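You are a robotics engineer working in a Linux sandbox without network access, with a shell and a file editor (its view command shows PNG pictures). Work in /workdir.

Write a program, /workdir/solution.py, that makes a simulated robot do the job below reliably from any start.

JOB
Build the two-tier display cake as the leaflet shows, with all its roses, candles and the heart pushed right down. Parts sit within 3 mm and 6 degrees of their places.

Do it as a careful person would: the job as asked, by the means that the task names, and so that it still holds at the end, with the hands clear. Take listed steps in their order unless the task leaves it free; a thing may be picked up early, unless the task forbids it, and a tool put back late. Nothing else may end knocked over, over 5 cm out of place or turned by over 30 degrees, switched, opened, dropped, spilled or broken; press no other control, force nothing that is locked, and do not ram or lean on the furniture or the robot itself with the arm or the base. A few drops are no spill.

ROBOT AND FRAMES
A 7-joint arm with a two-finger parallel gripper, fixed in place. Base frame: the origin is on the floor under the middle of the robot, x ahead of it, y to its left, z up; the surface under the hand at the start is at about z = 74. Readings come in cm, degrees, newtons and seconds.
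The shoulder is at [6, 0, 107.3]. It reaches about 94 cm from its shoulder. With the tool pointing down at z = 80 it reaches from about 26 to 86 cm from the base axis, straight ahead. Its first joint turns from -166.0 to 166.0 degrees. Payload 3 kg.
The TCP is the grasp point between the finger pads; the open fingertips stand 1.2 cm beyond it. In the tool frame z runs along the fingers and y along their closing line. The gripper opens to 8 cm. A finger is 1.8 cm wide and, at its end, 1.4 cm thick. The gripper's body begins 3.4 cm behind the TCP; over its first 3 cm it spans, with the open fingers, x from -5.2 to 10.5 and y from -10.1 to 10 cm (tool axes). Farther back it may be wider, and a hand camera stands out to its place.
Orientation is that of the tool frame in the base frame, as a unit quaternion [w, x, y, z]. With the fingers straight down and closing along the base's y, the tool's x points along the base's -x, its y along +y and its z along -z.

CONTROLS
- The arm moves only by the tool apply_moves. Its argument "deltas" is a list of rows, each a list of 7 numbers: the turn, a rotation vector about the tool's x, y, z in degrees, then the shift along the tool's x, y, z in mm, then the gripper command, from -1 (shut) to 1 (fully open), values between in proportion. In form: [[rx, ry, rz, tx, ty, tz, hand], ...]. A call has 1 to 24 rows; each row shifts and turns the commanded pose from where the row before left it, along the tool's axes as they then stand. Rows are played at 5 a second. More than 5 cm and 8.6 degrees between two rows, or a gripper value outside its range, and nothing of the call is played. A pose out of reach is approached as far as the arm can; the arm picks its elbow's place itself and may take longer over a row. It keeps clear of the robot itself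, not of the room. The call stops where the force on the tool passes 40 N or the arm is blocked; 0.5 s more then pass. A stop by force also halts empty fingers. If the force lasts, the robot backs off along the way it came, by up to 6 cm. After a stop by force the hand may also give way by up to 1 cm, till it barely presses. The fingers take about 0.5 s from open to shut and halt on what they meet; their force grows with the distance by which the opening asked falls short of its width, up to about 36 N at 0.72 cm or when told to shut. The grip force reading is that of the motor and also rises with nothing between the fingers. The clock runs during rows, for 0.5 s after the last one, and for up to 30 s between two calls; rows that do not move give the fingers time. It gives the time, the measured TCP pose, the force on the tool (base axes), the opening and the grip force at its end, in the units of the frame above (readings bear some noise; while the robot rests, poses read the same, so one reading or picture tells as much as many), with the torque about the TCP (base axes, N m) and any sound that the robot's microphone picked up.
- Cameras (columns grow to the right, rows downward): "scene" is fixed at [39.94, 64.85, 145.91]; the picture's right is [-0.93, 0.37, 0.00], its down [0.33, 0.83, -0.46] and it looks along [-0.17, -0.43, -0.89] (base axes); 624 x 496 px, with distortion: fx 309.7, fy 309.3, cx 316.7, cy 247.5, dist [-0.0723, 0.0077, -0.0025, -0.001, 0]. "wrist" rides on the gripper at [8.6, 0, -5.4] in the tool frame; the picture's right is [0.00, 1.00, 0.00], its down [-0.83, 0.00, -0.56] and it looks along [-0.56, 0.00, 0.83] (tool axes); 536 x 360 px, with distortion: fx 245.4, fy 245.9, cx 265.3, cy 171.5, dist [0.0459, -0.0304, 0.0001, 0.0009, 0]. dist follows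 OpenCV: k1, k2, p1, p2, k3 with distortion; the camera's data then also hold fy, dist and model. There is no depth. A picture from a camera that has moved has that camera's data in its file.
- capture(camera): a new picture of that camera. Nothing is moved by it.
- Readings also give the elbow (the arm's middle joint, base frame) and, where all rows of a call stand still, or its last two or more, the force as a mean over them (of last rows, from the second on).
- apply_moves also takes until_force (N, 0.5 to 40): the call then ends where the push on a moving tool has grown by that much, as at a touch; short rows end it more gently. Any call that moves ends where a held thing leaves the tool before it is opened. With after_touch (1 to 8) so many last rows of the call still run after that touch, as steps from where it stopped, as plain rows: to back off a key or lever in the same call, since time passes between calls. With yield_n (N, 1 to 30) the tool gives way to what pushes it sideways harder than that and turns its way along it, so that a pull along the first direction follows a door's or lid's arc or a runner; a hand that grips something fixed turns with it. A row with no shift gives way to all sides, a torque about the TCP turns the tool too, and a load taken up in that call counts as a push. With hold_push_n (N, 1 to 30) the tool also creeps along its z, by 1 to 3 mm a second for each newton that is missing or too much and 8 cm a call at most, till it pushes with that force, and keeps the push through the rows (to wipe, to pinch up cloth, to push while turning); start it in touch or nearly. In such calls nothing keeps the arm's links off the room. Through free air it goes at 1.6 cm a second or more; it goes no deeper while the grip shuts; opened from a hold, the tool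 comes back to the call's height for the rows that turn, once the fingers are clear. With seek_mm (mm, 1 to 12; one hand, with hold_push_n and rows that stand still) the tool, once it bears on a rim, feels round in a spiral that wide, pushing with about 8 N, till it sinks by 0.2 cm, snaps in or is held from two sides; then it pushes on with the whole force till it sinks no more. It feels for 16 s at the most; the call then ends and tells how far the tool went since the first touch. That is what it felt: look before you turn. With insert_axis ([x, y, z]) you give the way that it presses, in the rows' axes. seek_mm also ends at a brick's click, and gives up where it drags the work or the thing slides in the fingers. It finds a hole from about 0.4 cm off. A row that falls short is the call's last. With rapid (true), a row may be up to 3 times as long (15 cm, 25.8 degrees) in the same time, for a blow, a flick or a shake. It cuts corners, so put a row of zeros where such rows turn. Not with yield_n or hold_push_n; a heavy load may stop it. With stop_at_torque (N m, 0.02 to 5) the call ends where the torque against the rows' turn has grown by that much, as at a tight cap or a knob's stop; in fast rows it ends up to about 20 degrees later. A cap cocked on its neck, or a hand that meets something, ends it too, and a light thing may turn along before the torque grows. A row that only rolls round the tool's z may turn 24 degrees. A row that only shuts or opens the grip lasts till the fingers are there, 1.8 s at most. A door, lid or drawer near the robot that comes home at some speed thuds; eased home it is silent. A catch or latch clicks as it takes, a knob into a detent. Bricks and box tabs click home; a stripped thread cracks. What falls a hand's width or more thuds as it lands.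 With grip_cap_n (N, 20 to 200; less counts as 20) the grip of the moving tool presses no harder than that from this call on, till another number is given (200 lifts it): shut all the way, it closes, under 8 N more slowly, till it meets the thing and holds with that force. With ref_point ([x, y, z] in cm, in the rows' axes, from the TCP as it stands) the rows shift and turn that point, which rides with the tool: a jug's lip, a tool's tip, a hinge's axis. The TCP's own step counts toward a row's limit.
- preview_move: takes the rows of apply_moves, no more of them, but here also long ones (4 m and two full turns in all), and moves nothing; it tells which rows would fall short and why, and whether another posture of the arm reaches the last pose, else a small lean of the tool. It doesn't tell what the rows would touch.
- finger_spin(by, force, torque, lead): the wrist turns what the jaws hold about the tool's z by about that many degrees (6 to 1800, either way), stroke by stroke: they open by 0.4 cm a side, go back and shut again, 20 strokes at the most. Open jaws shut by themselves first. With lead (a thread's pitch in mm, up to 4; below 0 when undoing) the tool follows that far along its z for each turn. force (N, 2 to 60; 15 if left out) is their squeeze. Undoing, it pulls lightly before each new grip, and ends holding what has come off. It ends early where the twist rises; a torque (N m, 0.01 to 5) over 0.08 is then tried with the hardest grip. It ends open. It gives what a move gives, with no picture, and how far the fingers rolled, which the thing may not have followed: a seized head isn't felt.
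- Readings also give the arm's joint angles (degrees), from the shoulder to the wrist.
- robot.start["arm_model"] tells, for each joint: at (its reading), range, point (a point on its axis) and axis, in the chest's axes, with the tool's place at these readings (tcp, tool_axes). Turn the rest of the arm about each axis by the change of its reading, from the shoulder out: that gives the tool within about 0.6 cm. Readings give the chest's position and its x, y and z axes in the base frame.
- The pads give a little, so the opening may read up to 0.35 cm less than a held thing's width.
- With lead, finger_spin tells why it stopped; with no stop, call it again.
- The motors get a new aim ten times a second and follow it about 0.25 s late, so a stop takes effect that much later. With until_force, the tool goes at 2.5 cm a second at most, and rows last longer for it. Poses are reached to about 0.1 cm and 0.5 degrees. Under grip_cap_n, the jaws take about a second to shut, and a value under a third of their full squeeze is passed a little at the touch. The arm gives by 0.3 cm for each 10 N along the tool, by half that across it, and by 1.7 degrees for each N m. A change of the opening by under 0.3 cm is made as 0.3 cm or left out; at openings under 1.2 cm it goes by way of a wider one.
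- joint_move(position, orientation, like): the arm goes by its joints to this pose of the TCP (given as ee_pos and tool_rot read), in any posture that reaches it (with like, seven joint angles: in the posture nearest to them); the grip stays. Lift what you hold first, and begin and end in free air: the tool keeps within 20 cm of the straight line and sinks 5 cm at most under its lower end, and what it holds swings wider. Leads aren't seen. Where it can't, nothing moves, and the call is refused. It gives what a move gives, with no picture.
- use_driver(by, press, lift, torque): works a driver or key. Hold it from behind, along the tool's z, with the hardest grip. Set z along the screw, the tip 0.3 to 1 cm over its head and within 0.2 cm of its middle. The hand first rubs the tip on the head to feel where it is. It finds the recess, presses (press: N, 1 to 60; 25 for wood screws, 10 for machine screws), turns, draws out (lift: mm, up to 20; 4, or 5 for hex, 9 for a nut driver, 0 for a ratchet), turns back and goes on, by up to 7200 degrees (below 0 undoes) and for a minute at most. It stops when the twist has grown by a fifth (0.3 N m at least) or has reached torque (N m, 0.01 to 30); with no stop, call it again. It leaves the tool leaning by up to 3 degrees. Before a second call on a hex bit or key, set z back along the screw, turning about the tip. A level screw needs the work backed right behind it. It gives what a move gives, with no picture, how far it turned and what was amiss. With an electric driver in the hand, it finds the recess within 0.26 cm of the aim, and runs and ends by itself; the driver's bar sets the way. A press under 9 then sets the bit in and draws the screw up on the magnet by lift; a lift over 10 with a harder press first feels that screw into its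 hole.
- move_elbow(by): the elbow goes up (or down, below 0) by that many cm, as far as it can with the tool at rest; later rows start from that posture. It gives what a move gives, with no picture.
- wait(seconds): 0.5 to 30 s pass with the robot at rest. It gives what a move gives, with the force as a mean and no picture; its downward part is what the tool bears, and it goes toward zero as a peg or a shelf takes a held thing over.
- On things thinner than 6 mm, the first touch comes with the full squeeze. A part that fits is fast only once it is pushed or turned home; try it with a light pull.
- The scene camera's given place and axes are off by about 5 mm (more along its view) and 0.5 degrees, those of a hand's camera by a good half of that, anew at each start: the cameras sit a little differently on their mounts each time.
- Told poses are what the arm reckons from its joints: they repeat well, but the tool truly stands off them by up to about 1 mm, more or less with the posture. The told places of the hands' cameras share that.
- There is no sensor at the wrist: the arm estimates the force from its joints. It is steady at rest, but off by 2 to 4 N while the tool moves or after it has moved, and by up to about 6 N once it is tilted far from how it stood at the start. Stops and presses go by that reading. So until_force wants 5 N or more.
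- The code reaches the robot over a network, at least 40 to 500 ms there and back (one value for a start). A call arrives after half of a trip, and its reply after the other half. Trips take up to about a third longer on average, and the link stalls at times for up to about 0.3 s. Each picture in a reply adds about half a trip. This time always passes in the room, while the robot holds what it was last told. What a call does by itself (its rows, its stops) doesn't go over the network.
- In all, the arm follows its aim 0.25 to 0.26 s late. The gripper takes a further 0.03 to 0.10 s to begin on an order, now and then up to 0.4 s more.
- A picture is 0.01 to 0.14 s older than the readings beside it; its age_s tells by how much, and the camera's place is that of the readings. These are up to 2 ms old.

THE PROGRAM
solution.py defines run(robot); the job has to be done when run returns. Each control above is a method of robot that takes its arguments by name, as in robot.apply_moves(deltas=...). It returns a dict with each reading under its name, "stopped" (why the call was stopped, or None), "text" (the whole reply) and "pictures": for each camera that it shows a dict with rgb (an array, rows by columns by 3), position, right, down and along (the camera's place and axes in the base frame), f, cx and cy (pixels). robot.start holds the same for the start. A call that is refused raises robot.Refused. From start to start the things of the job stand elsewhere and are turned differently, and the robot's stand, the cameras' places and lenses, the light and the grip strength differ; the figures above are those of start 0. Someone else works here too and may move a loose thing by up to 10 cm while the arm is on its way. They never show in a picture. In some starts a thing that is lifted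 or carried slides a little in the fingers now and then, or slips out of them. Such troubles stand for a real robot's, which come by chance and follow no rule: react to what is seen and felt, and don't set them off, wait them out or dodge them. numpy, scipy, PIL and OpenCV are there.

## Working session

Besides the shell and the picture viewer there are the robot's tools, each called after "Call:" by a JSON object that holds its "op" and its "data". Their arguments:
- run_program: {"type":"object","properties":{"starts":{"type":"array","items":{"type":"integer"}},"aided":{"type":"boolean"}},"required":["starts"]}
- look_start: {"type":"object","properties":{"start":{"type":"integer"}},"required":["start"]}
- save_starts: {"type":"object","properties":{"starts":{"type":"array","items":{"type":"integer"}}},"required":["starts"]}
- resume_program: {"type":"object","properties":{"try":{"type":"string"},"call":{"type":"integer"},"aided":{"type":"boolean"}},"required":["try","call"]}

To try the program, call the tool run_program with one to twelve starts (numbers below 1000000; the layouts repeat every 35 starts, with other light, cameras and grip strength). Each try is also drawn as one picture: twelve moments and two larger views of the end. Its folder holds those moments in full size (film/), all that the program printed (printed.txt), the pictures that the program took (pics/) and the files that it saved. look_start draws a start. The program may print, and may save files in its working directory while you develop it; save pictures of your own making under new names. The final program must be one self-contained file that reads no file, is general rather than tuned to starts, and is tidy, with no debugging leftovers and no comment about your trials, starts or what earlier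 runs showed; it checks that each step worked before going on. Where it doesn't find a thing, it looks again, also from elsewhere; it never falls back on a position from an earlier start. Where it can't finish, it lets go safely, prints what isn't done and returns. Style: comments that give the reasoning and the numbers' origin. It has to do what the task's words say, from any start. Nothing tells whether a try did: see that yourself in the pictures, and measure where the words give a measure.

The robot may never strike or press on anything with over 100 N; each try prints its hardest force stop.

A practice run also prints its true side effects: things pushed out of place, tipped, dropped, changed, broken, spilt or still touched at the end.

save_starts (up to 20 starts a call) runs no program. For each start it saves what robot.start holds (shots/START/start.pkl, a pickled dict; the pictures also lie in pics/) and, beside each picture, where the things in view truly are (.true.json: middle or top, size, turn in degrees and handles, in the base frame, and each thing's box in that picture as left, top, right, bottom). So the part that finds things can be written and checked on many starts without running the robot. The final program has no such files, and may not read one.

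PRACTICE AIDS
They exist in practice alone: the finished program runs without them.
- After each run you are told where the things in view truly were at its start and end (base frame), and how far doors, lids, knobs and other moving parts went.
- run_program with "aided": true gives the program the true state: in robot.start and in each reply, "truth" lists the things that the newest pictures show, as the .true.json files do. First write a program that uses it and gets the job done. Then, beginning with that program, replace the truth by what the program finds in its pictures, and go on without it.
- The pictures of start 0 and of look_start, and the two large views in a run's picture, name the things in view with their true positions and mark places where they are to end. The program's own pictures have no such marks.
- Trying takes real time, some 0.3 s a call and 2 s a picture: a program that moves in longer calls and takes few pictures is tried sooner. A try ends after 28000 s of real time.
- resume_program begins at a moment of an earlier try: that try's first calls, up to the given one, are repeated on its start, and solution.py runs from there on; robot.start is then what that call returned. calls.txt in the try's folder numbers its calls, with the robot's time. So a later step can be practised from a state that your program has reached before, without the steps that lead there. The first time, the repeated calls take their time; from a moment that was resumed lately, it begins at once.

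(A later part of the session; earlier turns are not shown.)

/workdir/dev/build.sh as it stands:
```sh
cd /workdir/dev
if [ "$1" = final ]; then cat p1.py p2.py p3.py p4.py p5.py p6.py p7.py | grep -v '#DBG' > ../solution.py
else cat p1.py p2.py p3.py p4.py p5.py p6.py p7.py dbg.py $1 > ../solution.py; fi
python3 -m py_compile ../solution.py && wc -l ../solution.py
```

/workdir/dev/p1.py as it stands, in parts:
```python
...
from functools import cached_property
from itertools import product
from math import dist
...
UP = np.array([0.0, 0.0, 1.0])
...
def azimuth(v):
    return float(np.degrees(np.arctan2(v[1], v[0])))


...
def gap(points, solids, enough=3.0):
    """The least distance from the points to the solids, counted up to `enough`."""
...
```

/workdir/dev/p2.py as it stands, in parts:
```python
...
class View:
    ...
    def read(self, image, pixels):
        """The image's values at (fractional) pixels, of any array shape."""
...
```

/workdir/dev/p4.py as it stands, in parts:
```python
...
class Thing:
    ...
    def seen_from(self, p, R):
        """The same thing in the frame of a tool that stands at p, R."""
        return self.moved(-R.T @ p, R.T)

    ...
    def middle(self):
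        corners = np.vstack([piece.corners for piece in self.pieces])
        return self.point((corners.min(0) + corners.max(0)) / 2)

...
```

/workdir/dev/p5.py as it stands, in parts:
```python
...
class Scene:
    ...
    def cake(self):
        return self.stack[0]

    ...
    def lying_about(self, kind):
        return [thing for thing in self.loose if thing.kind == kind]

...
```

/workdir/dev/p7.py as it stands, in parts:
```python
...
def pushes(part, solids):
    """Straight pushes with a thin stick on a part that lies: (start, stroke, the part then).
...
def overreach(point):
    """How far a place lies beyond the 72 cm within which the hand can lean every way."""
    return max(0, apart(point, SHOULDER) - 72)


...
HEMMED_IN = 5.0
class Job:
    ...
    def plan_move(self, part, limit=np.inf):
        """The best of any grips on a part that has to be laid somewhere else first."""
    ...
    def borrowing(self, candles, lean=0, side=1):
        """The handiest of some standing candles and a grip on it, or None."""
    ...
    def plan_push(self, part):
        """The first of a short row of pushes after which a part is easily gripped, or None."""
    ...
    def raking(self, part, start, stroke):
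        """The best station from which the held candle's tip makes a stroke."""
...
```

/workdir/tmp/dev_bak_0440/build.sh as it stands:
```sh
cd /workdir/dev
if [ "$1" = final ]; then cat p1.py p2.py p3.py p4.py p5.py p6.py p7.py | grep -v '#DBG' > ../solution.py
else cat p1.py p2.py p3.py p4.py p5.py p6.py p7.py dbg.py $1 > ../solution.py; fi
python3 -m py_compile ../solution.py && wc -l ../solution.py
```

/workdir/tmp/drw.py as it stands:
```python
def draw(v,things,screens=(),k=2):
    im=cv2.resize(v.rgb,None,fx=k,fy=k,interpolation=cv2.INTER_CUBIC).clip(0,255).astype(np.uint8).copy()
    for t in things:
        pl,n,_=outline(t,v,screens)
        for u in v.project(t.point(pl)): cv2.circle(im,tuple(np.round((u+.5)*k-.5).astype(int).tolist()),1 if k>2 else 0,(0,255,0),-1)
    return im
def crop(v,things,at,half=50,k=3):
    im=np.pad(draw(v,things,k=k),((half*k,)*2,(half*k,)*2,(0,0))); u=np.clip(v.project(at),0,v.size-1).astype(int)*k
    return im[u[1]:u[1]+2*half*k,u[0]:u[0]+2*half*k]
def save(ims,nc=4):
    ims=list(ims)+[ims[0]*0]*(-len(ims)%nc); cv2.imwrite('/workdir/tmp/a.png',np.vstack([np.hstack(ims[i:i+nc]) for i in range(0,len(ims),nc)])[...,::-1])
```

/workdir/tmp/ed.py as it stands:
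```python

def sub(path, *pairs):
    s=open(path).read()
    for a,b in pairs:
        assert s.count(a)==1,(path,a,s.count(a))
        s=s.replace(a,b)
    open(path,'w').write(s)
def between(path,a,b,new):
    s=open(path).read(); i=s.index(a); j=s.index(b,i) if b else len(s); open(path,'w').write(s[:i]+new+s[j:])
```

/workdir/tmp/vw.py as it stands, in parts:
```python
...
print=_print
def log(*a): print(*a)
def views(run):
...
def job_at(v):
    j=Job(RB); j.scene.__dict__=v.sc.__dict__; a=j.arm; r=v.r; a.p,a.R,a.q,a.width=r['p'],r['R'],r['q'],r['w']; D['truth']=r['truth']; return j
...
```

Call:
{"op": "run_program", "data": {"starts": [142,143,144,145,146,147,148,149], "aided": true}}

```text
start 142: the program ran to its end; ended at 1087 s after 579 calls; force stops 0; side effects: none; picture: runs/072_start142/film.png
truly, at the start (base frame, cm): cake pillar middle [53.3, 34.3, 75.1], turned -118.0 degrees; sugar rose middle [65.3, -25.7, 76.7], turned -101.0 degrees; cake pillar middle [35.3, 21.2, 75.1], turned -86.0 degrees; sugar rose middle [64.3, -30.8, 76.7], turned -101.0 degrees; cake pillar middle [35.2, 0.6, 75.1], turned -142.0 degrees; sugar rose middle [63.2, -35.9, 76.7], turned -101.0 degrees; cake pillar middle [44.7, 24.7, 75.1], turned -41.0 degrees; sugar rose middle [70.4, -26.8, 76.7], turned -101.0 degrees; separator plate middle [70.0, 25.0, 77.6], turned -46.0 degrees; top tier middle [75.3, 8.8, 76.7], turned -90.0 degrees; heart topper middle [46.5, -22.2, 74.6], turned -106.0 degrees; cake candle middle [69.4, -31.9, 78.9], turned -101.0 degrees; cake candle middle [68.3, -36.9, 78.9], turned -101.0 degrees; cake candle middle [75.5, -27.8, 78.9], turned -101.0 degrees; cake candle middle [74.5, -32.9, 78.9],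 turned -101.0 degrees; display cake middle [63.6, -8.0, 78.1], turned -90.0 degrees
truly, at the end (base frame, cm): sugar rose middle [55.9, -8.1, 81.9], turned 120.0 degrees; cake pillar middle [59.3, -12.5, 83.9], turned -178.0 degrees; cake pillar middle [59.2, -3.7, 83.9], turned 51.0 degrees; sugar rose middle [63.7, -15.8, 81.9], turned -179.0 degrees; separator plate middle [63.6, -8.0, 87.8], turned -180.0 degrees; top tier middle [63.6, -7.9, 90.3], turned -180.0 degrees; heart topper middle [63.6, -8.0, 95.5], turned 90.0 degrees; cake candle middle [66.0, -10.4, 95.0], turned 0.0 degrees; cake candle middle [66.0, -5.5, 95.0], turned -120.0 degrees; cake candle middle [61.2, -5.5, 95.0], turned -100.0 degrees; cake candle middle [61.3, -10.4, 95.0], turned -71.0 degrees; display cake middle [63.6, -8.0, 78.1], turned -89.0 degrees; pillar block middle [54.6, 16.5, 75.5], turned -90.0 degrees; decoration block middle [69.3, -31.8, 75.5], turned -101.0 degrees
The cake is built. | 1x the pillar does not sit in its place. | 1x the candle is not where it was.
VERDICT ro2 0.07 t0 | pi2 0.04 t0 | pl1 0.05 t0 y-1 | ti1 0.14 t0 y-1 | he1 0.05 t0 y-1 | ca4 0.15 t0

start 143: the program ran to its end; ended at 1006 s after 612 calls; force stops 0; side effects: none; picture: runs/072_start143/film.png
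truly, at the start (base frame, cm): cake pillar middle [44.5, 54.1, 75.1], turned -12.0 degrees; sugar rose middle [67.0, 23.8, 76.7], turned -17.0 degrees; cake pillar middle [23.6, 33.1, 75.1], turned -72.0 degrees; sugar rose middle [72.0, 22.3, 76.7], turned -17.0 degrees; cake pillar middle [39.3, 56.4, 75.1], turned -45.0 degrees; sugar rose middle [88.4, 21.9, 74.9], turned 163.0 degrees; cake pillar middle [18.5, 53.5, 75.1], turned -98.0 degrees; sugar rose middle [68.5, 28.8, 76.7], turned -17.0 degrees; separator plate middle [34.8, 69.1, 77.6], turned -57.0 degrees; top tier middle [50.6, 63.0, 76.7], turned -45.0 degrees; heart topper middle [50.2, 14.4, 74.6], turned 116.0 degrees; cake candle middle [73.5, 27.2, 78.9], turned -17.0 degrees; cake candle middle [78.5, 25.7, 78.9], turned -17.0 degrees; cake candle middle [70.1, 33.7, 78.9], turned -17.0 degrees; cake candle middle [75.1, 32.2, 78.9], turned -17.0 degrees
truly, at the end (base frame, cm): cake pillar middle [48.0, 42.9, 83.9], turned 75.0 degrees; sugar rose middle [59.7, 48.4, 81.9], turned -43.0 degrees; cake pillar middle [54.2, 49.1, 83.9], turned 74.0 degrees; sugar rose middle [59.7, 37.4, 81.9], turned -12.0 degrees; cake pillar middle [54.2, 36.7, 83.9], turned -156.0 degrees; sugar rose middle [48.7, 37.3, 81.9], turned 142.0 degrees; sugar rose middle [48.7, 48.4, 81.9], turned -23.0 degrees; separator plate middle [54.3, 42.9, 87.8], turned -135.0 degrees; top tier middle [54.3, 42.9, 90.3], turned 135.0 degrees; heart topper middle [54.3, 42.9, 95.5], turned 136.0 degrees; cake candle middle [54.3, 39.5, 95.0], turned 19.0 degrees; cake candle middle [50.9, 42.9, 95.0], turned -53.0 degrees; cake candle middle [57.7, 42.9, 95.0], turned -152.0 degrees; cake candle middle [54.3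, 46.3, 95.0], turned -102.0 degrees; display cake middle [54.2, 42.9, 78.1], turned -45.0 degrees; pillar block middle [30.5, 53.8, 75.5], turned -45.0 degrees
The cake is built.
VERDICT ro4 0.06 t0 | pi3 0.02 t0 | pl1 0.10 t0 y-0 | ti1 0.11 t0 y-0 | he1 0.10 t0 y1 | ca4 0.11 t0

start 144: the program ran to its end; ended at 1181 s after 709 calls; force stops 0; side effects: none; picture: runs/072_start144/film.png
truly, at the start (base frame, cm): cake pillar middle [43.0, 1.1, 75.1], turned 175.0 degrees; sugar rose middle [45.2, -28.8, 76.7], turned -70.0 degrees; cake pillar middle [75.1, 0.9, 75.1], turned -151.0 degrees; sugar rose middle [47.0, -33.7, 76.7], turned -70.0 degrees; cake pillar middle [56.5, 10.5, 75.1], turned -162.0 degrees; sugar rose middle [48.7, -38.6, 76.7], turned -70.0 degrees; cake pillar middle [73.5, -15.8, 75.1], turned -96.0 degrees; sugar rose middle [50.1, -27.0, 76.7], turned -70.0 degrees; separator plate middle [66.3, 24.8, 77.6], turned -87.0 degrees; top tier middle [70.3, 10.1, 76.7], turned -90.0 degrees; heart topper middle [72.7, -23.5, 74.6], turned 83.0 degrees; cake candle middle [51.9, -31.9, 78.9], turned -70.0 degrees; cake candle middle [53.6, -36.8, 78.9], turned -70.0 degrees; cake candle middle [55.0, -25.3, 78.9], turned -70.0 degrees; cake candle middle [56.8, -30.2, 78.9], turned -70.0 degrees; pillar block middle [49.6, 16.5, 75.5], turned -90.0 degrees
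truly, at the end (base frame, cm): cake pillar middle [63.0, -12.4, 83.9], turned -130.0 degrees; sugar rose middle [66.4, -8.1, 81.9], turned -91.0 degrees; cake pillar middle [54.3, -3.6, 83.9], turned 49.0 degrees; sugar rose middle [58.7, -0.2, 81.9], turned 139.0 degrees; cake pillar middle [54.3, -12.4, 83.9], turned 141.0 degrees; sugar rose middle [50.8, -8.0, 81.9], turned -150.0 degrees; sugar rose middle [58.7, -15.8, 81.9], turned -61.0 degrees; separator plate middle [58.7, -8.0, 87.8], turned 179.0 degrees; top tier middle [58.7, -8.1, 90.3], turned 179.0 degrees; heart topper middle [58.7, -8.1, 95.5], turned -92.0 degrees; cake candle middle [61.0, -10.5, 95.0], turned 110.0 degrees; cake candle middle [56.2, -10.5, 95.0], turned -160.0 degrees; cake candle middle [56.4, -5.6, 95.0], turned 129.0 degrees; cake candle middle [61.1, -5.7, 95.0], turned -151.0 degrees; display cake middle [58.6, -8.0, 78.1], turned -90.0 degrees; pillar block middle [49.6, 16.5, 75.5], turned -90.0 degrees
The cake is built. | 1x the arm was stopped: stopped in row 5: t
VERDICT ro4 0.09 t0 | pi3 0.05 t0 | pl1 0.05 t0 y-1 | ti1 0.11 t0 y-1 | he1 0.10 t0 y-2 | ca4 0.14 t0

start 145: the program ran to its end; ended at 1378 s after 787 calls; force stops 0; side effects: none; picture: runs/072_start145/film.png
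truly, at the start (base frame, cm): cake pillar middle [49.3, 29.0, 75.1], turned -95.0 degrees; sugar rose middle [56.9, -25.8, 76.7], turned -93.0 degrees; cake pillar middle [68.8, 9.9, 75.1], turned 77.0 degrees; sugar rose middle [56.6, -31.0, 76.7], turned -93.0 degrees; cake pillar middle [66.5, 14.1, 75.1], turned 98.0 degrees; sugar rose middle [56.3, -36.2, 76.7], turned -93.0 degrees; cake pillar middle [90.3, 19.2, 75.1], turned -70.0 degrees; sugar rose middle [62.1, -26.0, 76.7], turned -93.0 degrees; separator plate middle [71.4, 25.0, 77.6], turned -83.0 degrees; top tier middle [81.2, 9.0, 76.7], turned -89.0 degrees; heart topper middle [84.4, -40.2, 74.6], turned -22.0 degrees; cake candle middle [61.8, -31.2, 78.9], turned -93.0 degrees; cake candle middle [61.5, -36.4, 78.9], turned -93.0 degrees; cake candle middle [67.3, -26.3, 78.9], turned -93.0 degrees; cake candle middle [67.0, -31.5, 78.9], turned -93.0 degrees; pillar block middle [58.1, 20.1, 75.5], turned -90.0 degrees
truly, at the end (base frame, cm): cake pillar middle [73.0, -12.4, 83.9], turned 145.0 degrees; cake pillar middle [64.2, -12.3, 83.9], turned -172.0 degrees; sugar rose middle [68.6, -15.8, 81.9], turned -63.0 degrees; cake pillar middle [64.2, -3.6, 83.9], turned -29.0 degrees; sugar rose middle [60.8, -8.0, 81.9], turned 137.0 degrees; separator plate middle [68.6, -8.0, 87.8], turned 89.0 degrees; top tier middle [68.6, -7.9, 90.3], turned 90.0 degrees; heart topper middle [68.6, -8.0, 95.5], turned 91.0 degrees; cake candle middle [71.0, -10.4, 95.0], turned -163.0 degrees; cake candle middle [66.2, -10.4, 95.0], turned -143.0 degrees; cake candle middle [71.0, -5.5, 95.0], turned 116.0 degrees; cake candle middle [66.2, -5.5, 95.0], turned -113.0 degrees; display cake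 middle [68.6, -8.0, 78.1], turned -90.0 degrees; decoration block middle [61.8, -31.3, 75.5], turned -93.0 degrees; pillar block middle [58.1, 20.1, 75.5], turned -90.0 degrees
The cake is built.
VERDICT ro2 0.03 t0 | pi3 0.07 t0 | pl1 0.01 t0 y-1 | ti1 0.10 t0 y0 | he1 0.01 t0 y1 | ca4 0.09 t0

start 146: the program ran to its end; ended at 1052 s after 618 calls; force stops 0; side effects: none; picture: runs/072_start146/film.png
truly, at the start (base frame, cm): cake pillar middle [10.2, 67.6, 75.1], turned -17.0 degrees; sugar rose middle [53.8, 32.4, 76.7], turned -53.0 degrees; cake pillar middle [21.4, 62.6, 75.1], turned -136.0 degrees; sugar rose middle [57.0, 28.3, 76.7], turned -53.0 degrees; cake pillar middle [26.2, 48.9, 75.1], turned 21.0 degrees; sugar rose middle [60.1, 24.1, 76.7], turned -53.0 degrees; cake pillar middle [21.6, 41.8, 75.1], turned -131.0 degrees; sugar rose middle [58.0, 35.6, 76.7], turned -53.0 degrees; separator plate middle [29.9, 82.9, 77.6], turned -13.0 degrees; top tier middle [46.9, 74.6, 76.7], turned -45.0 degrees; heart topper middle [79.1, 41.0, 74.6], turned 132.0 degrees; cake candle middle [61.1, 31.4, 78.9], turned -53.0 degrees; cake candle middle [64.3, 27.3, 78.9], turned -53.0 degrees; cake candle middle [62.1, 38.7, 78.9], turned -53.0 degrees; cake candle middle [65.3, 34.6, 78.9], turned -53.0 degrees; pillar block middle [26.9, 64.4, 75.5], turned -45.0 degrees
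truly, at the end (base frame, cm): cake pillar middle [50.7, 47.2, 83.9], turned -149.0 degrees; cake pillar middle [44.5, 53.4, 83.9], turned -31.0 degrees; sugar rose middle [56.2, 48.0, 81.9], turned 171.0 degrees; sugar rose middle [45.1, 59.0, 81.9], turned 73.0 degrees; sugar rose middle [45.2, 47.9, 81.9], turned -78.0 degrees; separator plate middle [50.7, 53.5, 87.8], turned -45.0 degrees; top tier middle [50.7, 53.5, 90.3], turned 44.0 degrees; heart topper middle [50.7, 53.5, 95.5], turned 134.0 degrees; cake candle middle [50.8, 57.0, 95.0], turned 51.0 degrees; cake candle middle [50.7, 50.1, 95.0], turned -98.0 degrees; cake candle middle [47.4, 53.6, 95.0], turned 142.0 degrees; cake candle middle [54.1, 53.5, 95.0], turned 101.0 degrees; display cake middle [50.6, 53.5, 78.1], turned -45.0 degrees; decoration block middle [61.1, 31.4, 75.5], turned -53.0 degrees; pillar block middle [26.9, 64.4, 75.5], turned -45.0 degrees
The cake is built.
VERDICT ro3 0.05 t0 | pi2 0.06 t0 | pl1 0.05 t0 y-0 | ti1 0.07 t0 y-1 | he1 0.05 t0 y-1 | ca4 0.22 t0

start 147: the program ran to its end; ended at 2442 s after 1022 calls; force stops 0; side effects: none; picture: runs/072_start147/film.png
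truly, at the start (base frame, cm): cake pillar middle [49.1, 76.2, 75.1], turned 40.0 degrees; sugar rose middle [66.2, 19.8, 76.7], turned -23.0 degrees; cake pillar middle [25.8, 28.9, 75.1], turned 102.0 degrees; sugar rose middle [71.0, 17.8, 76.7], turned -23.0 degrees; cake pillar middle [37.9, 37.9, 75.1], turned -130.0 degrees; sugar rose middle [75.8, 15.8, 76.7], turned -23.0 degrees; cake pillar middle [61.3, 58.4, 75.1], turned -41.0 degrees; sugar rose middle [68.2, 24.6, 76.7], turned -23.0 degrees; separator plate middle [31.3, 70.0, 77.6], turned -38.0 degrees; top tier middle [50.6, 63.0, 76.7], turned -45.0 degrees; heart topper middle [53.3, 13.2, 74.6], turned -179.0 degrees; cake candle middle [73.0, 22.6, 78.9], turned -23.0 degrees; cake candle middle [77.8, 20.6, 78.9], turned -23.0 degrees; cake candle middle [70.2, 29.4, 78.9], turned -23.0 degrees; cake candle middle [75.0, 27.4, 78.9], turned -23.0 degrees; display cake middle [54.2, 42.9, 78.1], turned -45.0 degrees
truly, at the end (base frame, cm): cake pillar middle [47.3, 85.1, 75.1], turned -13.0 degrees; sugar rose middle [59.7, 48.4, 81.9], turned -19.0 degrees; cake pillar middle [60.4, 42.9, 83.9], turned -114.0 degrees; sugar rose middle [59.7, 37.4, 81.9], turned -9.0 degrees; cake pillar middle [54.1, 49.0, 83.9], turned 41.0 degrees; sugar rose middle [48.7, 48.4, 81.9], turned 143.0 degrees; cake pillar middle [51.7, 56.8, 75.1], turned 92.0 degrees; sugar rose middle [48.7, 37.3, 81.9], turned -7.0 degrees; separator plate middle [31.3, 70.0, 77.6], turned -38.0 degrees; top tier middle [50.6, 63.0, 76.7], turned -45.0 degrees; heart topper middle [53.3, 13.2, 74.6], turned -179.0 degrees; cake candle middle [66.3, 19.9, 78.9], turned 140.0 degrees; cake candle middle [77.9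, 20.7, 78.9], turned -22.0 degrees; cake candle middle [75.9, 15.9, 78.9], turned -91.0 degrees; cake candle middle [71.1, 18.0, 78.9], turned -151.0 degrees; display cake middle [54.2, 42.9, 78.1], turned -45.0 degrees
Not in place: 2 of 4 pillar, 1 of 1 plate, 1 of 1 tier, 1 of 1 heart, 4 of 4 candle. | 11x the hand can't get at the pillar. | 1x the pillar is not where it was.
VERDICT ro4 0.07 t0 | pi4 37.71 t90 | pl1 36.93 t0 y7 | ti1 24.59 t0 y-0 | he1 36.30 t93 y46 | ca4 35.86 t0

start 148: the program ran to its end; ended at 1246 s after 628 calls; force stops 0; side effects: none; picture: runs/072_start148/film.png
truly, at the start (base frame, cm): cake pillar middle [37.3, 57.9, 75.1], turned 44.0 degrees; sugar rose middle [68.1, 33.7, 76.7], turned -52.0 degrees; cake pillar middle [37.8, 32.8, 75.1], turned -16.0 degrees; sugar rose middle [71.2, 29.6, 76.7], turned -52.0 degrees; cake pillar middle [12.2, 61.0, 75.1], turned 163.0 degrees; sugar rose middle [74.4, 25.4, 76.7], turned -52.0 degrees; cake pillar middle [19.2, 53.6, 75.1], turned 12.0 degrees; sugar rose middle [72.2, 36.9, 76.7], turned -52.0 degrees; separator plate middle [31.4, 75.4, 77.6], turned -33.0 degrees; top tier middle [47.0, 66.5, 76.7], turned -45.0 degrees; heart topper middle [49.6, 23.2, 74.6], turned -100.0 degrees; cake candle middle [75.4, 32.7, 78.9], turned -52.0 degrees; cake candle middle [78.5, 28.6, 78.9], turned -52.0 degrees; cake candle middle [76.3, 40.0, 78.9], turned -52.0 degrees; cake candle middle [79.5, 35.9, 78.9], turned -52.0 degrees
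truly, at the end (base frame, cm): cake pillar middle [44.4, 46.5, 83.9], turned 53.0 degrees; sugar rose middle [45.1, 52.0, 81.9], turned 13.0 degrees; cake pillar middle [50.6, 40.3, 83.9], turned -119.0 degrees; sugar rose middle [45.1, 40.9, 81.9], turned 63.0 degrees; cake pillar middle [50.7, 52.6, 83.9], turned 33.0 degrees; sugar rose middle [56.2, 40.9, 81.9], turned 163.0 degrees; separator plate middle [50.6, 46.5, 87.8], turned 135.0 degrees; top tier middle [50.7, 46.5, 90.3], turned 135.0 degrees; heart topper middle [50.7, 46.5, 95.5], turned 135.0 degrees; cake candle middle [54.1, 46.5, 95.0], turned 13.0 degrees; cake candle middle [50.7, 50.0, 95.0], turned 83.0 degrees; cake candle middle [50.7, 43.2, 95.0], turned -17.0 degrees; cake candle middle [47.3, 46.6, 95.0], turned -57.0 degrees; display cake middle [50.6, 46.4, 78.1], turned -45.0 degrees; pillar block middle [26.9, 57.3, 75.5], turned -45.0 degrees
The cake is built.
VERDICT ro3 0.06 t0 | pi3 0.07 t0 | pl1 0.07 t0 y0 | ti1 0.10 t0 y0 | he1 0.09 t0 y0 | ca4 0.18 t0

start 149: the program ran to its end; ended at 1109 s after 641 calls; force stops 0; side effects: none; picture: runs/072_start149/film.png
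truly, at the start (base frame, cm): cake pillar middle [39.8, 23.7, 75.1], turned -170.0 degrees; sugar rose middle [48.2, -24.4, 76.7], turned -98.0 degrees; cake pillar middle [31.7, 4.9, 75.1], turned -113.0 degrees; sugar rose middle [47.5, -29.6, 76.7], turned -98.0 degrees; cake pillar middle [41.7, 9.2, 75.1], turned 125.0 degrees; sugar rose middle [46.8, -34.7, 76.7], turned -98.0 degrees; cake pillar middle [78.1, 25.9, 75.1], turned 174.0 degrees; sugar rose middle [53.4, -25.1, 76.7], turned -98.0 degrees; separator plate middle [63.0, 29.7, 77.6], turned -80.0 degrees; top tier middle [69.7, 14.4, 76.7], turned -91.0 degrees; heart topper middle [71.2, -22.2, 74.6], turned 166.0 degrees; cake candle middle [52.7, -30.3, 78.9], turned -98.0 degrees; cake candle middle [52.0, -35.4, 78.9], turned -98.0 degrees; cake candle middle [58.5, -25.8, 78.9], turned -98.0 degrees; cake candle middle [57.8, -31.0, 78.9], turned -98.0 degrees; decoration block middle [52.7, -30.3, 75.5], turned -98.0 degrees
truly, at the end (base frame, cm): cake pillar middle [63.0, -7.4, 83.9], turned 21.0 degrees; sugar rose middle [58.6, 4.8, 81.9], turned 72.0 degrees; cake pillar middle [54.2, -7.4, 83.9], turned 161.0 degrees; sugar rose middle [58.6, -10.7, 81.9], turned 46.0 degrees; cake pillar middle [54.2, 1.4, 83.9], turned 33.0 degrees; sugar rose middle [50.8, -3.0, 81.9], turned 137.0 degrees; separator plate middle [58.6, -3.1, 87.8], turned 180.0 degrees; top tier middle [58.6, -3.1, 90.3], turned -179.0 degrees; heart topper middle [58.6, -3.1, 95.5], turned -89.0 degrees; cake candle middle [56.2, -0.7, 95.0], turned 172.0 degrees; cake candle middle [56.2, -5.6, 95.0], turned 144.0 degrees; cake candle middle [61.0, -5.5, 95.0], turned 45.0 degrees; cake candle middle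 [61.0, -0.6, 95.0], turned -115.0 degrees; display cake middle [58.6, -3.0, 78.1], turned -90.0 degrees; pillar block middle [49.6, 21.5, 75.5], turned -90.0 degrees; decoration block middle [52.7, -30.3, 75.5], turned -98.0 degrees
The cake is built. | 1x the pillar is not where it was.
VERDICT ro3 0.10 t0 | pi3 0.03 t0 | pl1 0.11 t0 y-0 | ti1 0.12 t0 y1 | he1 0.11 t0 y1 | ca4 0.22 t0
```

```bash
cd /workdir; grep "SETBACK\|hunt\|survey missing\|fetch pillar\|raked\|push plan\|make room\|re-lay\|set down\|walls" runs/072_start147/log.txt | sed "s/('\(candle\|riser\|heart\|rose\)', [-0-9, ]*),\? \?//g" | cut -c1-190 | head -60
```

```text
  9/ 21 walls [array([-59.,  -0.])]
  9/ 21 survey missing {} [('tier', -17, 12, 3), ('plate', -35, 3, 4), ('block', 28, -1, 1), ('bar', -25, -9, 1), ('pillar', -27, 20, 1), ('pillar', -6, 16, 1), ('pillar', -10, -30, 1), ('pi
 29/140 fetch pillar [50.   50.    0.37  1.16]
 34/169 fetch pillar [50.   50.    1.87]
 39/212 fetch pillar [50. 50.]
 40/216   push plan 2 361 [-30.11  19.01   1.1 ]
 42/229   push plan 2 361 [-30.11  19.01   1.1 ]
 47/249 hunt pillar [46.6  82.05 75.1 ] missing 0 [(array([46.54, 82.43, 75.  ]), 'e[-0.07  0.08 -0.1 ] t90/90 y0.1')]
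 47/249   raked 8.0 cm (array([-0.07,  0.38, -0.09]), 1, array([-33.43,  22.53,   1.  ]))
 47/249   push plan 2 212 [-31.62  20.12   1.  ]
 52/263 hunt pillar [46.6  83.88 75.  ] missing 0 [(array([46.63, 84.01, 75.04]), 'e[ 0.03  0.16 -0.06] t90/90 y-0.3')]
 52/263   raked 2.5 cm (array([0.03, 0.13, 0.03]), 0, array([-34.48,  23.71,   1.04]))
 55/283 fetch pillar [50. 50.]
 56/288   push plan 5 722 [-14.51   2.8    1.09]
 58/302   push plan 5 722 [-14.51   2.8    1.09]
 63/318 hunt pillar [59.05 60.39 75.09] missing 0 [(array([58.81, 60.68, 74.99]), 'e[ 0.05  0.11 -0.12] t89/90 y-179.7')]
 63/318   raked 4.0 cm (array([-0.23,  0.29, -0.11]), 0, array([-9.35, 15.88,  0.99]))
 63/318   push plan 4 372 [-13.98   3.94   0.99]
 68/333 hunt pillar [55.35 57.86 74.99] missing 0 [(array([55.59, 58.36, 75.01]), 'e[ 0.03  0.09 -0.09] t90/90 y-179.9')]
 68/333   raked 6.0 cm (array([0.23, 0.5 , 0.03]), 11, array([-9.99, 11.96,  1.01]))
 68/333   push plan 3 43 [-15.35   1.64   1.01]
 73/349 hunt pillar [51.51 56.55 75.01] missing 0 [(array([51.68, 56.79, 75.07]), 'e[ 0.03 -0.01 -0.03] t89/90 y179.5')]
 73/349   raked 6.0 cm (array([0.17, 0.24, 0.06]), -6, array([-11.63,   8.08,   1.07]))
 76/371 fetch pillar [50. 50.]
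 77/377   push plan 3 441 [-32.23  19.87   1.04]
 79/391   push plan 3 441 [-32.23  19.87   1.04]
 84/410 hunt pillar [46.78 85.42 75.04] missing 0 [(array([46.81, 85.61, 75.01]), 'e[ 0.01  0.06 -0.09] t90/90 y-0.2')]
 84/410   raked 2.5 cm (array([ 0.03,  0.2 , -0.02]), -3, array([-35.49,  24.97,   1.01]))
 87/428 fetch pillar [50. 50.]
 88/433   make room []
 88/433 SETBACK the hand can't get at the pillar
 91/441 walls [array([-59.02,   0.02])]
 91/441 survey missing {} [('tier', -17, 12, 3), ('plate', -35, 3, 4), ('block', 28, -1, 1), ('bar', -25, -9, 1), ('pillar', -36, 25, 1), ('pillar', -12, 8, 1), ]
 91/441 fetch pillar [50. 50.]
 92/444   push plan 3 722 [-30.32  17.94   1.01]
 94/460   push plan 3 722 [-30.32  17.94   1.01]
 99/478 hunt pillar [46.11 85.88 75.01] missing 0 [(array([46.22, 85.63, 74.89]), 'e[ 0.04  0.08 -0.21] t90/90 y-0.6')]
 99/478   raked 2.5 cm (array([ 0.12, -0.24, -0.12]), -4, array([-35.92,  24.57,   0.89]))
 99/478   push plan 3 479 [-30.42  19.81   0.89]
104/491 hunt pillar [46.99 85.59 74.89] missing 0 [(array([46.66, 85.27, 75.05]), 'e[-0.03  0.12 -0.05] t90/90 y-0.2')]
104/491   raked 2.5 cm (array([-0.33, -0.31,  0.16]), 3, array([-35.35,  24.63,   1.05]))
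107/512 fetch pillar [50. 50.]
108/517   make room []
108/517 SETBACK the hand can't get at the pillar
111/526 walls [array([-59.02,   0.02])]
111/526 survey missing {'pillar': 1} [('tier', -17, 12, 3), ('plate', -35, 3, 4), ('block', 28, -1, 1), ('bar', -24, -9, 1), ('pillar', -12, 8, 1), ]
116/536 walls [array([-59.02,   0.02])]
116/536 survey missing {} [('tier', -17, 12, 3), ('plate', -35, 3, 4), ('block', 28, -1, 1), ('bar', -25, -9, 1), ('pillar', -35, 25, 1), ('pillar', -12, 8, 1), ]
116/536 fetch pillar [50. 50.]
117/540   push plan 3 857 [-32.98  19.71   1.06]
122/571 fetch pillar [50. 50.]
123/576   make room []
123/576 SETBACK the hand can't get at the pillar
126/585 walls [array([-59.02,   0.02])]
126/585 survey missing {} [('tier', -17, 12, 3), ('plate', -35, 3, 4), ('block', 28, -1, 1), ('bar', -24, -9, 1), ('pillar', -12, 8, 1), ('pillar', 58, 1, 1), ]
126/585 fetch pillar [50.   12.11]
127/587 SETBACK the pillar is not where it was
130/596 walls [array([-59.02,   0.02])]
130/596 survey missing {} [('tier', -17, 12, 3), ('plate', -35, 3, 4), ('block', 28, -1, 1), ('bar', -25, -9, 1), ('pillar', -12, 8, 1), ('pillar', -35, 25, 1), ]
130/596 fetch pillar [50. 50.]
```

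```bash
cd /workdir; grep -B9 -A3 "SETBACK the pillar does not sit" runs/072_start142/log.txt | cut -c1-200; echo; grep -B7 -A3 "SETBACK" runs/072_start144/log.txt | cut -c1-220
```

```text
 36/190   grip w 1.58 [ 0.08 -0.06 -0.04] [-1.29  1.11 -0.33]
 37/196   cake 1.00/0.68/137 [ 0.01  0.03 -0.  ]
 37/196   stack 3 [0.01 0.  ] turn -0.02 res 0.01
 38/198   in hand kept 0.87 wide 0.87 px 1.0 tip [0.   0.03 0.01] ang 0.1 | was e[-0.02 -0.01  0.04] t0/1 fit e[-0.01  0.02  0.04] t0/1
 38/198   place cost 0.1
 38/203   lowered [ 0. -0.] True first 0.01 high 0.01 [-2.3  1.1  4.8] w 1.58
 39/206   seated 0.37/0.03/86 [-0.09 -0.11  0.27] askew 4.6 | seat e[-0.09 -0.08  0.  ] t0/0
 40/209   seated 0.54/-0.01/177 [0.02 0.02 0.1 ] askew 1.0 | seat e[-0.09 -0.08  0.  ] t0/0
 41/211   seated 0.59/0.07/266 [ 0.04 -0.04  0.07] askew 1.8 | seat e[-0.09 -0.08  0.  ] t0/0
 42/214 SETBACK the pillar does not sit in its place
 43/216   seated 0.88/0.23/92 [0.07 0.01 0.07] askew 3.7 | seat e[-0.09 -0.08  0.  ] t0/0
 43/216 fetch pillar [1.78 2.93]
 44/218   ends ['0.73', '0.23']

 82/491 hunt heart [ 33.51 -22.52  74.67] missing 0 [(array([ 33.57, -22.5 ,  74.72]), 'e[0.09 0.01 0.12] t93/93 y0.2')]
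 82/491 fetch heart [1.8]
 83/493   confirm heart 0.95/0.81/172 [ 0.   -0.03  0.  ] e[ 0.1  -0.02  0.12] t93/93 y0.3
 83/493   pick cost 1.5 lean 47 tilt 46 camz 0.72
 84/496   confirm heart 0.75/0.72/208 [-0.14 -0.03  0.  ] e[-0.04 -0.05  0.12] t93/93 y0.2
 84/501   grip w 0.44 [-0.02  0.07  0.02] [-1.38  0.57 -0.2 ]
 84/503     ! apply_moves stopped in row 5: the held thing left the tool; the commanded pose is now the measured one []
 84/503 SETBACK the arm was stopped: stopped in row 5: the held thing left the tool; the commanded pose is now the measured one
 87/511   heart 0.94/0.85 0.94/0.85 0.94/0.85 0.94/0.85 0.94/0.85
 87/511 hunt heart [ 33.44 -22.55  78.47] missing 0 [(array([ 34.1 , -22.85,  74.65]), 'e[0.02 0.05 0.05] t93/93 y0.2')]
 87/511 fetch heart [2.11]
```

```bash
cd /workdir; ls runs | grep "start\(7\|77\|112\|147\)$"; for d in runs/*_start7 runs/*_start77; do [ -f $d/log.txt ] && grep "survey missing" $d/log.txt | head -1 | grep -o "('pillar'[^)]*)" | tr '\n' ' '; echo; done; OMP_NUM_THREADS=1 python3 tmp/vw.py 072_start147 "[7,8,40,77]" 1.3 2
```

```text
035_start7
038_start7
046_start77
064_start112
072_start147
('pillar', -27, 20, 1) ('pillar', -10, -30, 1) ('pillar', -8, -15, 1) ('pillar', -6, 16, 1) 
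('pillar', -27, 20, 1) ('pillar', -10, -30, 1) ('pillar', -8, -15, 1) ('pillar', -6, 16, 1) 
('pillar', -27, 20, 1) ('pillar', -8, -15, 1) ('pillar', -6, 16, 1) ('pillar', -10, -30, 1) 
```

View /workdir/tmp/a.png

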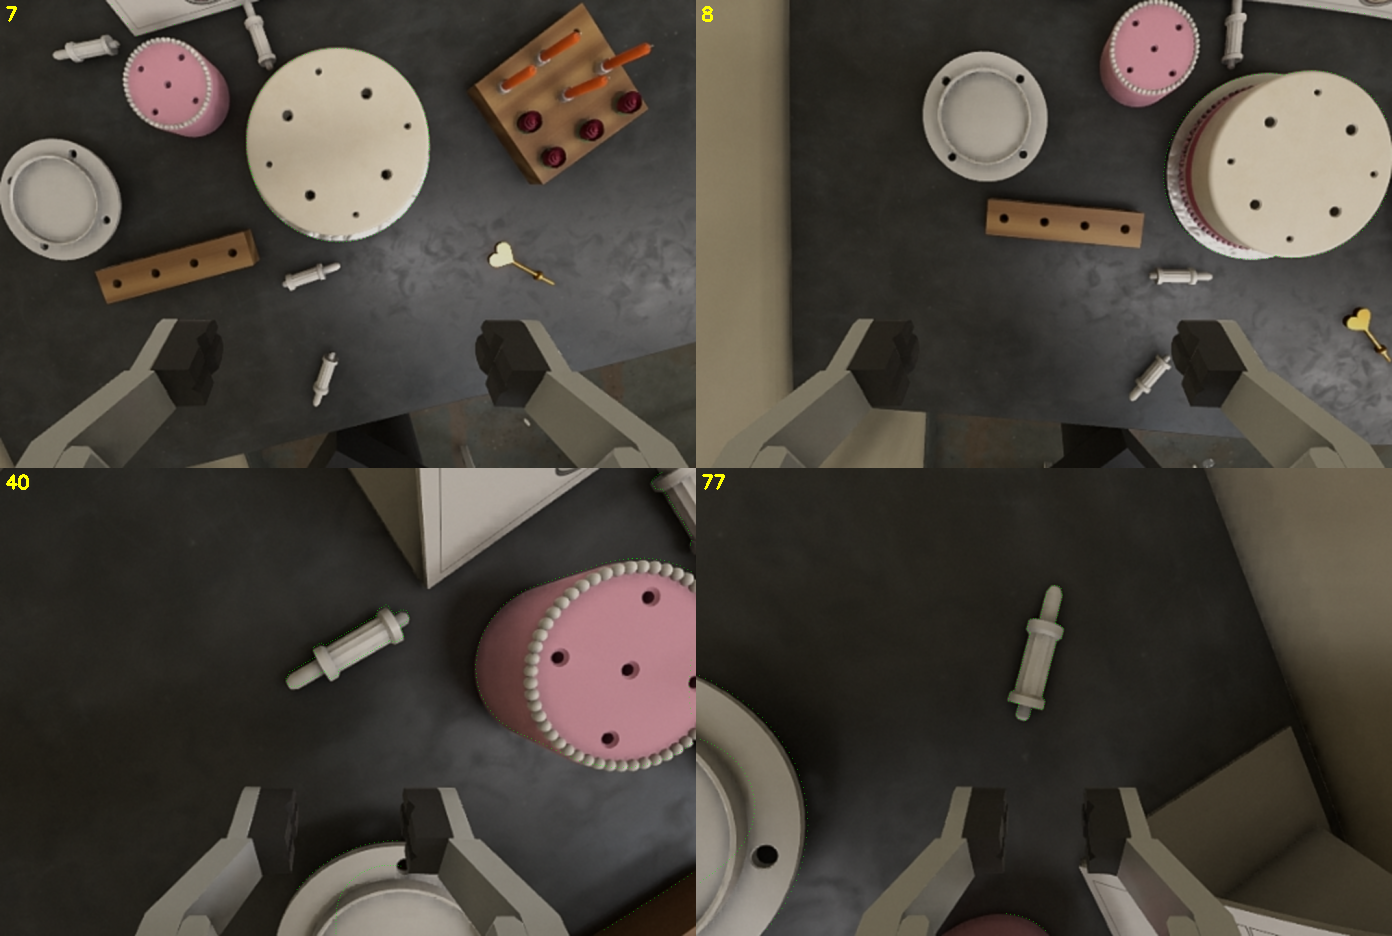

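```bash
cd /workdir; for d in 035_start7 038_start7 046_start77; do echo $d; grep "SETBACK\|fetch pillar\|raked\|push plan\|make room\|re-lay\|set down" runs/$d/log.txt | cut -c1-130 | head -22; done; grep -n "cal \[" runs/072_start147/log.txt runs/046_start77/log.txt | cut -c1-260
```

```text
035_start7
 29/133 fetch pillar [50.    0.37  1.17 50.  ]
 34/160 fetch pillar [50.   1.9 50. ]
 39/191 fetch pillar [50 50]
 40/195 SETBACK the hand can't get at the pillar
 43/203 fetch pillar [50 50]
 44/206 SETBACK the hand can't get at the pillar
 47/214 fetch pillar [50 50]
 48/217 SETBACK the hand can't get at the pillar
 51/225 fetch pillar [50 50]
 52/228 SETBACK the hand can't get at the pillar
 55/236 fetch pillar [50 50]
 56/239 SETBACK the hand can't get at the pillar
 59/247 fetch pillar [50 50]
 60/250 SETBACK the hand can't get at the pillar
 63/258 fetch pillar [50 50]
 64/261 SETBACK the hand can't get at the pillar
 67/269 fetch pillar [50 50]
 68/272 SETBACK the hand can't get at the pillar
 71/280 fetch pillar [50 50]
 72/283 SETBACK the hand can't get at the pillar
 75/291 fetch pillar [50 50]
 76/294 SETBACK the hand can't get at the pillar
038_start7
 29/135 fetch pillar [50.    0.37  1.16 50.  ]
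 31/140 SETBACK the pillar is not where it was
 34/148 fetch pillar [50.    1.12 50.    1.48]
 39/179 fetch pillar [50.   50.    2.09]
 44/206 fetch pillar [50 50]
 47/221   push plan 2 311 [-30.07  19.32   1.1 ]
 52/240   raked 8.0 cm (array([ 3.08, -4.68,  0.02]), 29, array([-27.56,  21.49,   1.11]))
 52/240   push plan 2 350 [-30.43  20.66   1.11]
 57/255   raked 8.0 cm (array([ 2.09, -5.4 ,  0.01]), 32, array([-27.93,  21.79,   1.12]))
 57/255   push plan 2 286 [-29.47  19.58   1.12]
 62/268   raked 4.0 cm (array([0.09, 0.13, 0.03]), -7, array([-28.44,  20.64,   1.15]))
 62/268   push plan 2 468 [-29.74  17.4    1.15]
 67/281   raked 4.0 cm (array([-0.72,  0.26, -0.07]), -5, array([-31.27,  18.21,   1.08]))
 70/298 fetch pillar [50.  12.5]
 71/302   re-lay inf 3.5
 72/321   set down [ -7.63 -28.09   1.25] tilt 89 cost 4.5
 75/331 fetch pillar [50.    1.76]
 80/358 fetch pillar [50]
 83/376   push plan 6 542 [-17.07  -1.06   1.08]
 88/391   raked 4.0 cm (array([-0.12,  0.12,  0.03]), 0, array([-9.04, 15.96,  1.11]))
 88/391   push plan 4 172 [-14.39   2.75   1.11]
 93/406   raked 4.0 cm (array([-0.11,  0.12, -0.01]), -1, array([-9.45, 13.21,  1.11]))
046_start77
 29/132 fetch pillar [50.    1.15 50.    0.38]
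 34/161 fetch pillar [50.    1.86 50.  ]
 39/196 fetch pillar [50 50]
 40/199   push plan 1 100 [-27.79  13.15   1.1 ]
 42/211   push plan 1 100 [-27.79  13.15   1.1 ]
 47/227   raked 8.0 cm (array([-0.33, -0.22,  0.08]), 0, array([-27.87,  12.76,   1.18]))
 50/245 fetch pillar [50.   11.01]
 51/249   re-lay inf 2.2
 52/265   set down [ -7.57 -28.     1.17] tilt 92 cost 4.4
 55/274 fetch pillar [50.    1.72]
 60/301 fetch pillar [50]
 61/305   push plan 4 729 [ 8.92 15.98  1.09]
 63/319   push plan 4 729 [ 8.92 15.98  1.09]
 68/337   raked 4.0 cm (array([-0.28, -0.12, -0.05]), 1, array([-4.52, 15.9 ,  1.04]))
 68/337   push plan 3 376 [ 8.8  15.95  1.04]
 73/353   raked 4.0 cm (array([-0.31, -0.05,  0.05]), 0, array([-3.37, 15.05,  1.1 ]))
 73/353   push plan 2 197 [ 8.62 15.72  1.1 ]
 78/367   raked 8.0 cm (array([-0.45, -0.36, -0.02]), -8, array([ 2.46, 16.55,  1.08]))
 78/367   push plan 2 47 [14.16 12.14  1.08]
 83/382   raked 8.0 cm (array([-0.47, -0.01,  0.06]), -4, array([ 7.98, 14.  ,  1.14]))
 83/382   push plan 1 23 [13.66 11.4   1.14]
 88/396   raked 8.0 cm (array([-1.15,  3.38, -0.02]), -29, array([10.47, 12.98,  1.13]))
runs/072_start147/log.txt:1:  6/ 14 cal [-0.11  0.06  0.37] [54.16 42.87 82.2 ] -45.118570086004155 0.26709556608722895 gains [0.82 0.83 0.83] leaflet (array([ 0.17, 20.98,  0.04]), 28.040771964453764)
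runs/046_start77/log.txt:1:  6/ 14 cal [-0.16 -0.02 -0.02] [54.15 42.87 82.2 ] -44.93065538083094 0.21418900607102026 gains [0.82 0.81 0.81] leaflet (array([-0.18, 20.77,  0.02]), 28.99020696961657)
```

```bash
cd /workdir; cat > tmp/e44.py <<'EOF'
exec(open('tmp/ed.py').read())
between('dev/p7.py',"    def plan_push(self, part):","    def raking(self",'''    def plan_push(self, part):
        """The first of a short row of pushes after which a part is easily gripped, or None.

        The hand must be able to make every one of them, lest the part end out of its reach.
        """
        scene, order = self.scene, count_up()
        solids, reached = scene.solids([part]), set()
        queue = [(0, next(order), 0, part, None, None)]
        scene.loose.remove(part)
        try:
            while queue and len(reached) < 150:
                _, _, count, state, push, first = heapq.heappop(queue)
                cell = (*np.round(state.middle[:2] / 1.2), round(azimuth(state.axis) / 15))
                station = cell not in reached and (not push or self.raking(*push))
                if not station:
                    continue
                reached.add(cell)
                first = first or push and (station, push[2], state)
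                if first and self.plan_move(state, HEMMED_IN - 2)[1]:
                    log("  push plan", count, len(reached), scene.cake.R.T @ (state.middle - scene.cake.p))  #DBG
                    return first
                for start, stroke, outcome in pushes(state, solids):
                    # Promising are places far from tall things, and well within reach.
                    promise = (gap(outcome.middle[None] + 4 * UP, solids, 10)
                               - overreach(outcome.middle) / 2)
                    heapq.heappush(queue, (2 * count - promise, next(order), count + 1, outcome,
                                           (state, start, stroke), first))
        finally:
            scene.loose.append(part)
        return None

''')
EOF
python3 tmp/e44.py; grep -n "^import\|^from" dev/p1.py; sed -i 's/^from itertools import product$/from itertools import count as count_up, product/' dev/p1.py; bash dev/build.sh
cat > tmp/q14.py <<'EOF'
import sys; A=sys.argv[1:]; sys.argv=['x']
exec(open('tmp/vw.py').read().split("if __name__")[0])
import time
V=views(A[0]); v=V[int(A[1])]; j=job_at(v); sc=j.scene; rel=lambda t: np.round(sc.cake.R.T@(t.middle-sc.cake.p),1)[:2]
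n=[0,0.]; _r=j.raking
def rk(*a):
    t=time.time(); s=_r(*a); n[0]+=1; n[1]+=time.time()-t; return s
j.raking=rk
for part in list(sc.lying_about(A[2] if len(A)>2 else 'pillar')):
    if j.plan_move(part,HEMMED_IN)[1]: continue
    for lean,side in ((0,1),(30,1),(30,-1)):
        candle,station=j.borrowing(sc.lying_about('candle'),lean,side); sc.held=candle.seen_from(station.p,station.R)
        t=time.time(); n[:]=0,0; f=j.plan_push(part); sc.held=None
        print(rel(part),lean,side,f and (round(f[0].cost,1),rel(f[2])),'%.0fs raking %d %.0fs'%(time.time()-t,*n),flush=True)
EOF
(OMP_NUM_THREADS=1 timeout 550 python3 tmp/q14.py 072_start147 40 > tmp/o1.txt 2>&1 &); OMP_NUM_THREADS=1 timeout 550 python3 tmp/q14.py 046_start77 40; sleep 5; cat tmp/o1.txt
```

```text
17:import heapq
18:from collections import namedtuple
19:from copy import copy
20:from functools import cached_property
21:from itertools import product
22:from math import dist
24:import cv2
25:import numpy as np
26:from scipy import ndimage
27:from scipy.optimize import least_squares
28:from scipy.spatial.transform import Rotation
2809 ../solution.py
  push plan 2 56 [-28.03  14.59   1.1 ]
[-27.2  20.2] 0 1 (np.float64(2.3), array([-27.9,  13.2])) 42s raking 59 17s
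  push plan 2 57 [-28.03  14.59   1.1 ]
[-27.2  20.2] 30 1 (np.float64(0.8), array([-27.9,  13.2])) 36s raking 59 10s
  push plan 2 57 [-28.03  14.59   1.1 ]
[-27.2  20.2] 30 -1 (np.float64(1.3), array([-27.9,  13.2])) 38s raking 59 11s
[-6.  16.2] 0 1 None 143s raking 149 75s
[-6.  16.2] 30 1 None 120s raking 152 59s
[-6.  16.2] 30 -1 None 126s raking 153 65s
  push plan 2 56 [-28.01  14.57   1.1 ]
[-27.2  20.2] 0 1 (np.float64(2.3), array([-27.9,  13.2])) 42s raking 60 17s
  push plan 2 57 [-28.01  14.57   1.1 ]
[-27.2  20.2] 30 1 (np.float64(0.8), array([-27.9,  13.2])) 36s raking 59 10s
  push plan 2 57 [-28.01  14.57   1.1 ]
[-27.2  20.2] 30 -1 (np.float64(1.2), array([-27.9,  13.2])) 39s raking 59 11s
[-6.  16.2] 0 1 None 145s raking 151 76s
[-6.  16.2] 30 1 None 114s raking 149 53s
[-6.  16.2] 30 -1 None 119s raking 151 58s
```

```bash
cd /workdir; cat > tmp/e45.py <<'EOF'
exec(open('tmp/ed.py').read())
between('dev/p7.py',"    def plan_push(self, part):","    def raking(self",'''    def plan_push(self, part):
        """The first of a short row of pushes after which a part is easily gripped, or None.

        The hand must be able to make every one of them, lest the part end out of its reach.
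        """
        scene = self.scene
        solids, reached, visits = scene.solids([part]), set(), Counter()

        def ways_on(state, count, first):
            for start, stroke, outcome in pushes(state, solids):
                # Promising are places far from tall things, and well within reach.
                promise = (gap(outcome.middle[None] + 4 * UP, solids, 10)
                           - overreach(outcome.middle) / 2)
                spot = tuple(np.round(outcome.middle[:2] / 2.4))
                yield 1.5 * count - promise, spot, count + 1, state, start, stroke, outcome, first

        ways = list(ways_on(part, 0, None))
        scene.loose.remove(part)
        try:
            while ways and len(reached) < 250:
                # Each visit makes a spot dearer, so that the search spreads.
                cheapest = int(np.argmin([way[0] + 2 * visits[way[1]] for way in ways]))
                _, spot, count, state, start, stroke, outcome, first = ways.pop(cheapest)
                cell = (*np.round(outcome.middle[:2] / 1.2), round(azimuth(outcome.axis) / 15))
                station = cell not in reached and self.raking(state, start, stroke)
                if station:
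                    reached.add(cell)
                    visits[spot] += 1
                    first = first or (station, stroke, outcome)
                    if self.plan_move(outcome, HEMMED_IN - 2)[1]:
                        log("  push plan", count, len(reached), scene.cake.R.T @ (outcome.middle - scene.cake.p))  #DBG
                        return first
                    ways += ways_on(outcome, count, first)
        finally:
            scene.loose.append(part)
        return None

''')
sub('dev/p1.py',("import heapq\n",""),("from collections import namedtuple","from collections import Counter, namedtuple"),("count as count_up, product","product"))
EOF
python3 tmp/e45.py; grep -n heapq dev/p*.py; bash dev/build.sh; sed -i 's/for lean,side in ((0,1),(30,1),(30,-1)):/for lean,side in ((0,1),(30,1)):/' tmp/q14.py
(OMP_NUM_THREADS=1 timeout 560 python3 tmp/q14.py 072_start147 77 > tmp/o1.txt 2>&1 &); OMP_NUM_THREADS=1 timeout 560 python3 tmp/q14.py 072_start147 40; sleep 5; echo; cat tmp/o1.txt
```

```text
2814 ../solution.py
  push plan 2 15 [-28.51   6.22   1.1 ]
[-27.2  20.2] 0 1 (np.float64(2.3), array([-27.9,  13.2])) 13s raking 15 6s
  push plan 2 15 [-28.51   6.22   1.1 ]
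[-27.2  20.2] 30 1 (np.float64(0.8), array([-27.9,  13.2])) 11s raking 15 4s
  push plan 4 26 [ 8.81 16.06  1.09]
[-6.  16.2] 0 1 (np.float64(1.1), array([-4.5, 16.3])) 23s raking 26 12s
  push plan 4 26 [ 8.81 16.06  1.09]
[-6.  16.2] 30 1 (np.float64(0.0), array([-4.5, 16.3])) 20s raking 26 9s

[-34.5  23.7] 0 1 None 29s raking 119 28s
```

```bash
cd /workdir; sleep 100; cat tmp/o1.txt; grep -l "raked" runs/0[4-7]*/log.txt | sed 's/.*start//; s/\/.*//' | sort -n | uniq | awk '{printf "%s(%d) ", $1, $1%35}'
```

```text
[-34.5  23.7] 0 1 None 29s raking 119 28s
5(5) 22(22) 23(23) 24(24) 25(25) 29(29) 33(33) 34(34) 58(23) 69(34) 71(1) 74(4) 75(5) 77(7) 85(15) 86(16) 92(22) 93(23) 94(24) 95(25) 97(27) 104(34) 106(1) 111(6) 123(18) 127(22) 128(23) 129(24) 130(25) 132(27) 138(33) 139(34) 141(1) 145(5) 147(7) 
```

```bash
cd /workdir; sleep 200; cat tmp/o1.txt; pgrep -fa q14 | head -3
```

```text
[-34.5  23.7] 0 1 None 29s raking 119 28s
  push plan 7 59 [-50.17   6.81   1.04]
[-34.5  23.7] 30 1 (np.float64(1.9), array([-35.1,  23.3])) 186s raking 488 162s
[-11.6   8.1] 0 1 None 0s raking 0 0s
[-11.6   8.1] 30 1 None 0s raking 0 0s
```

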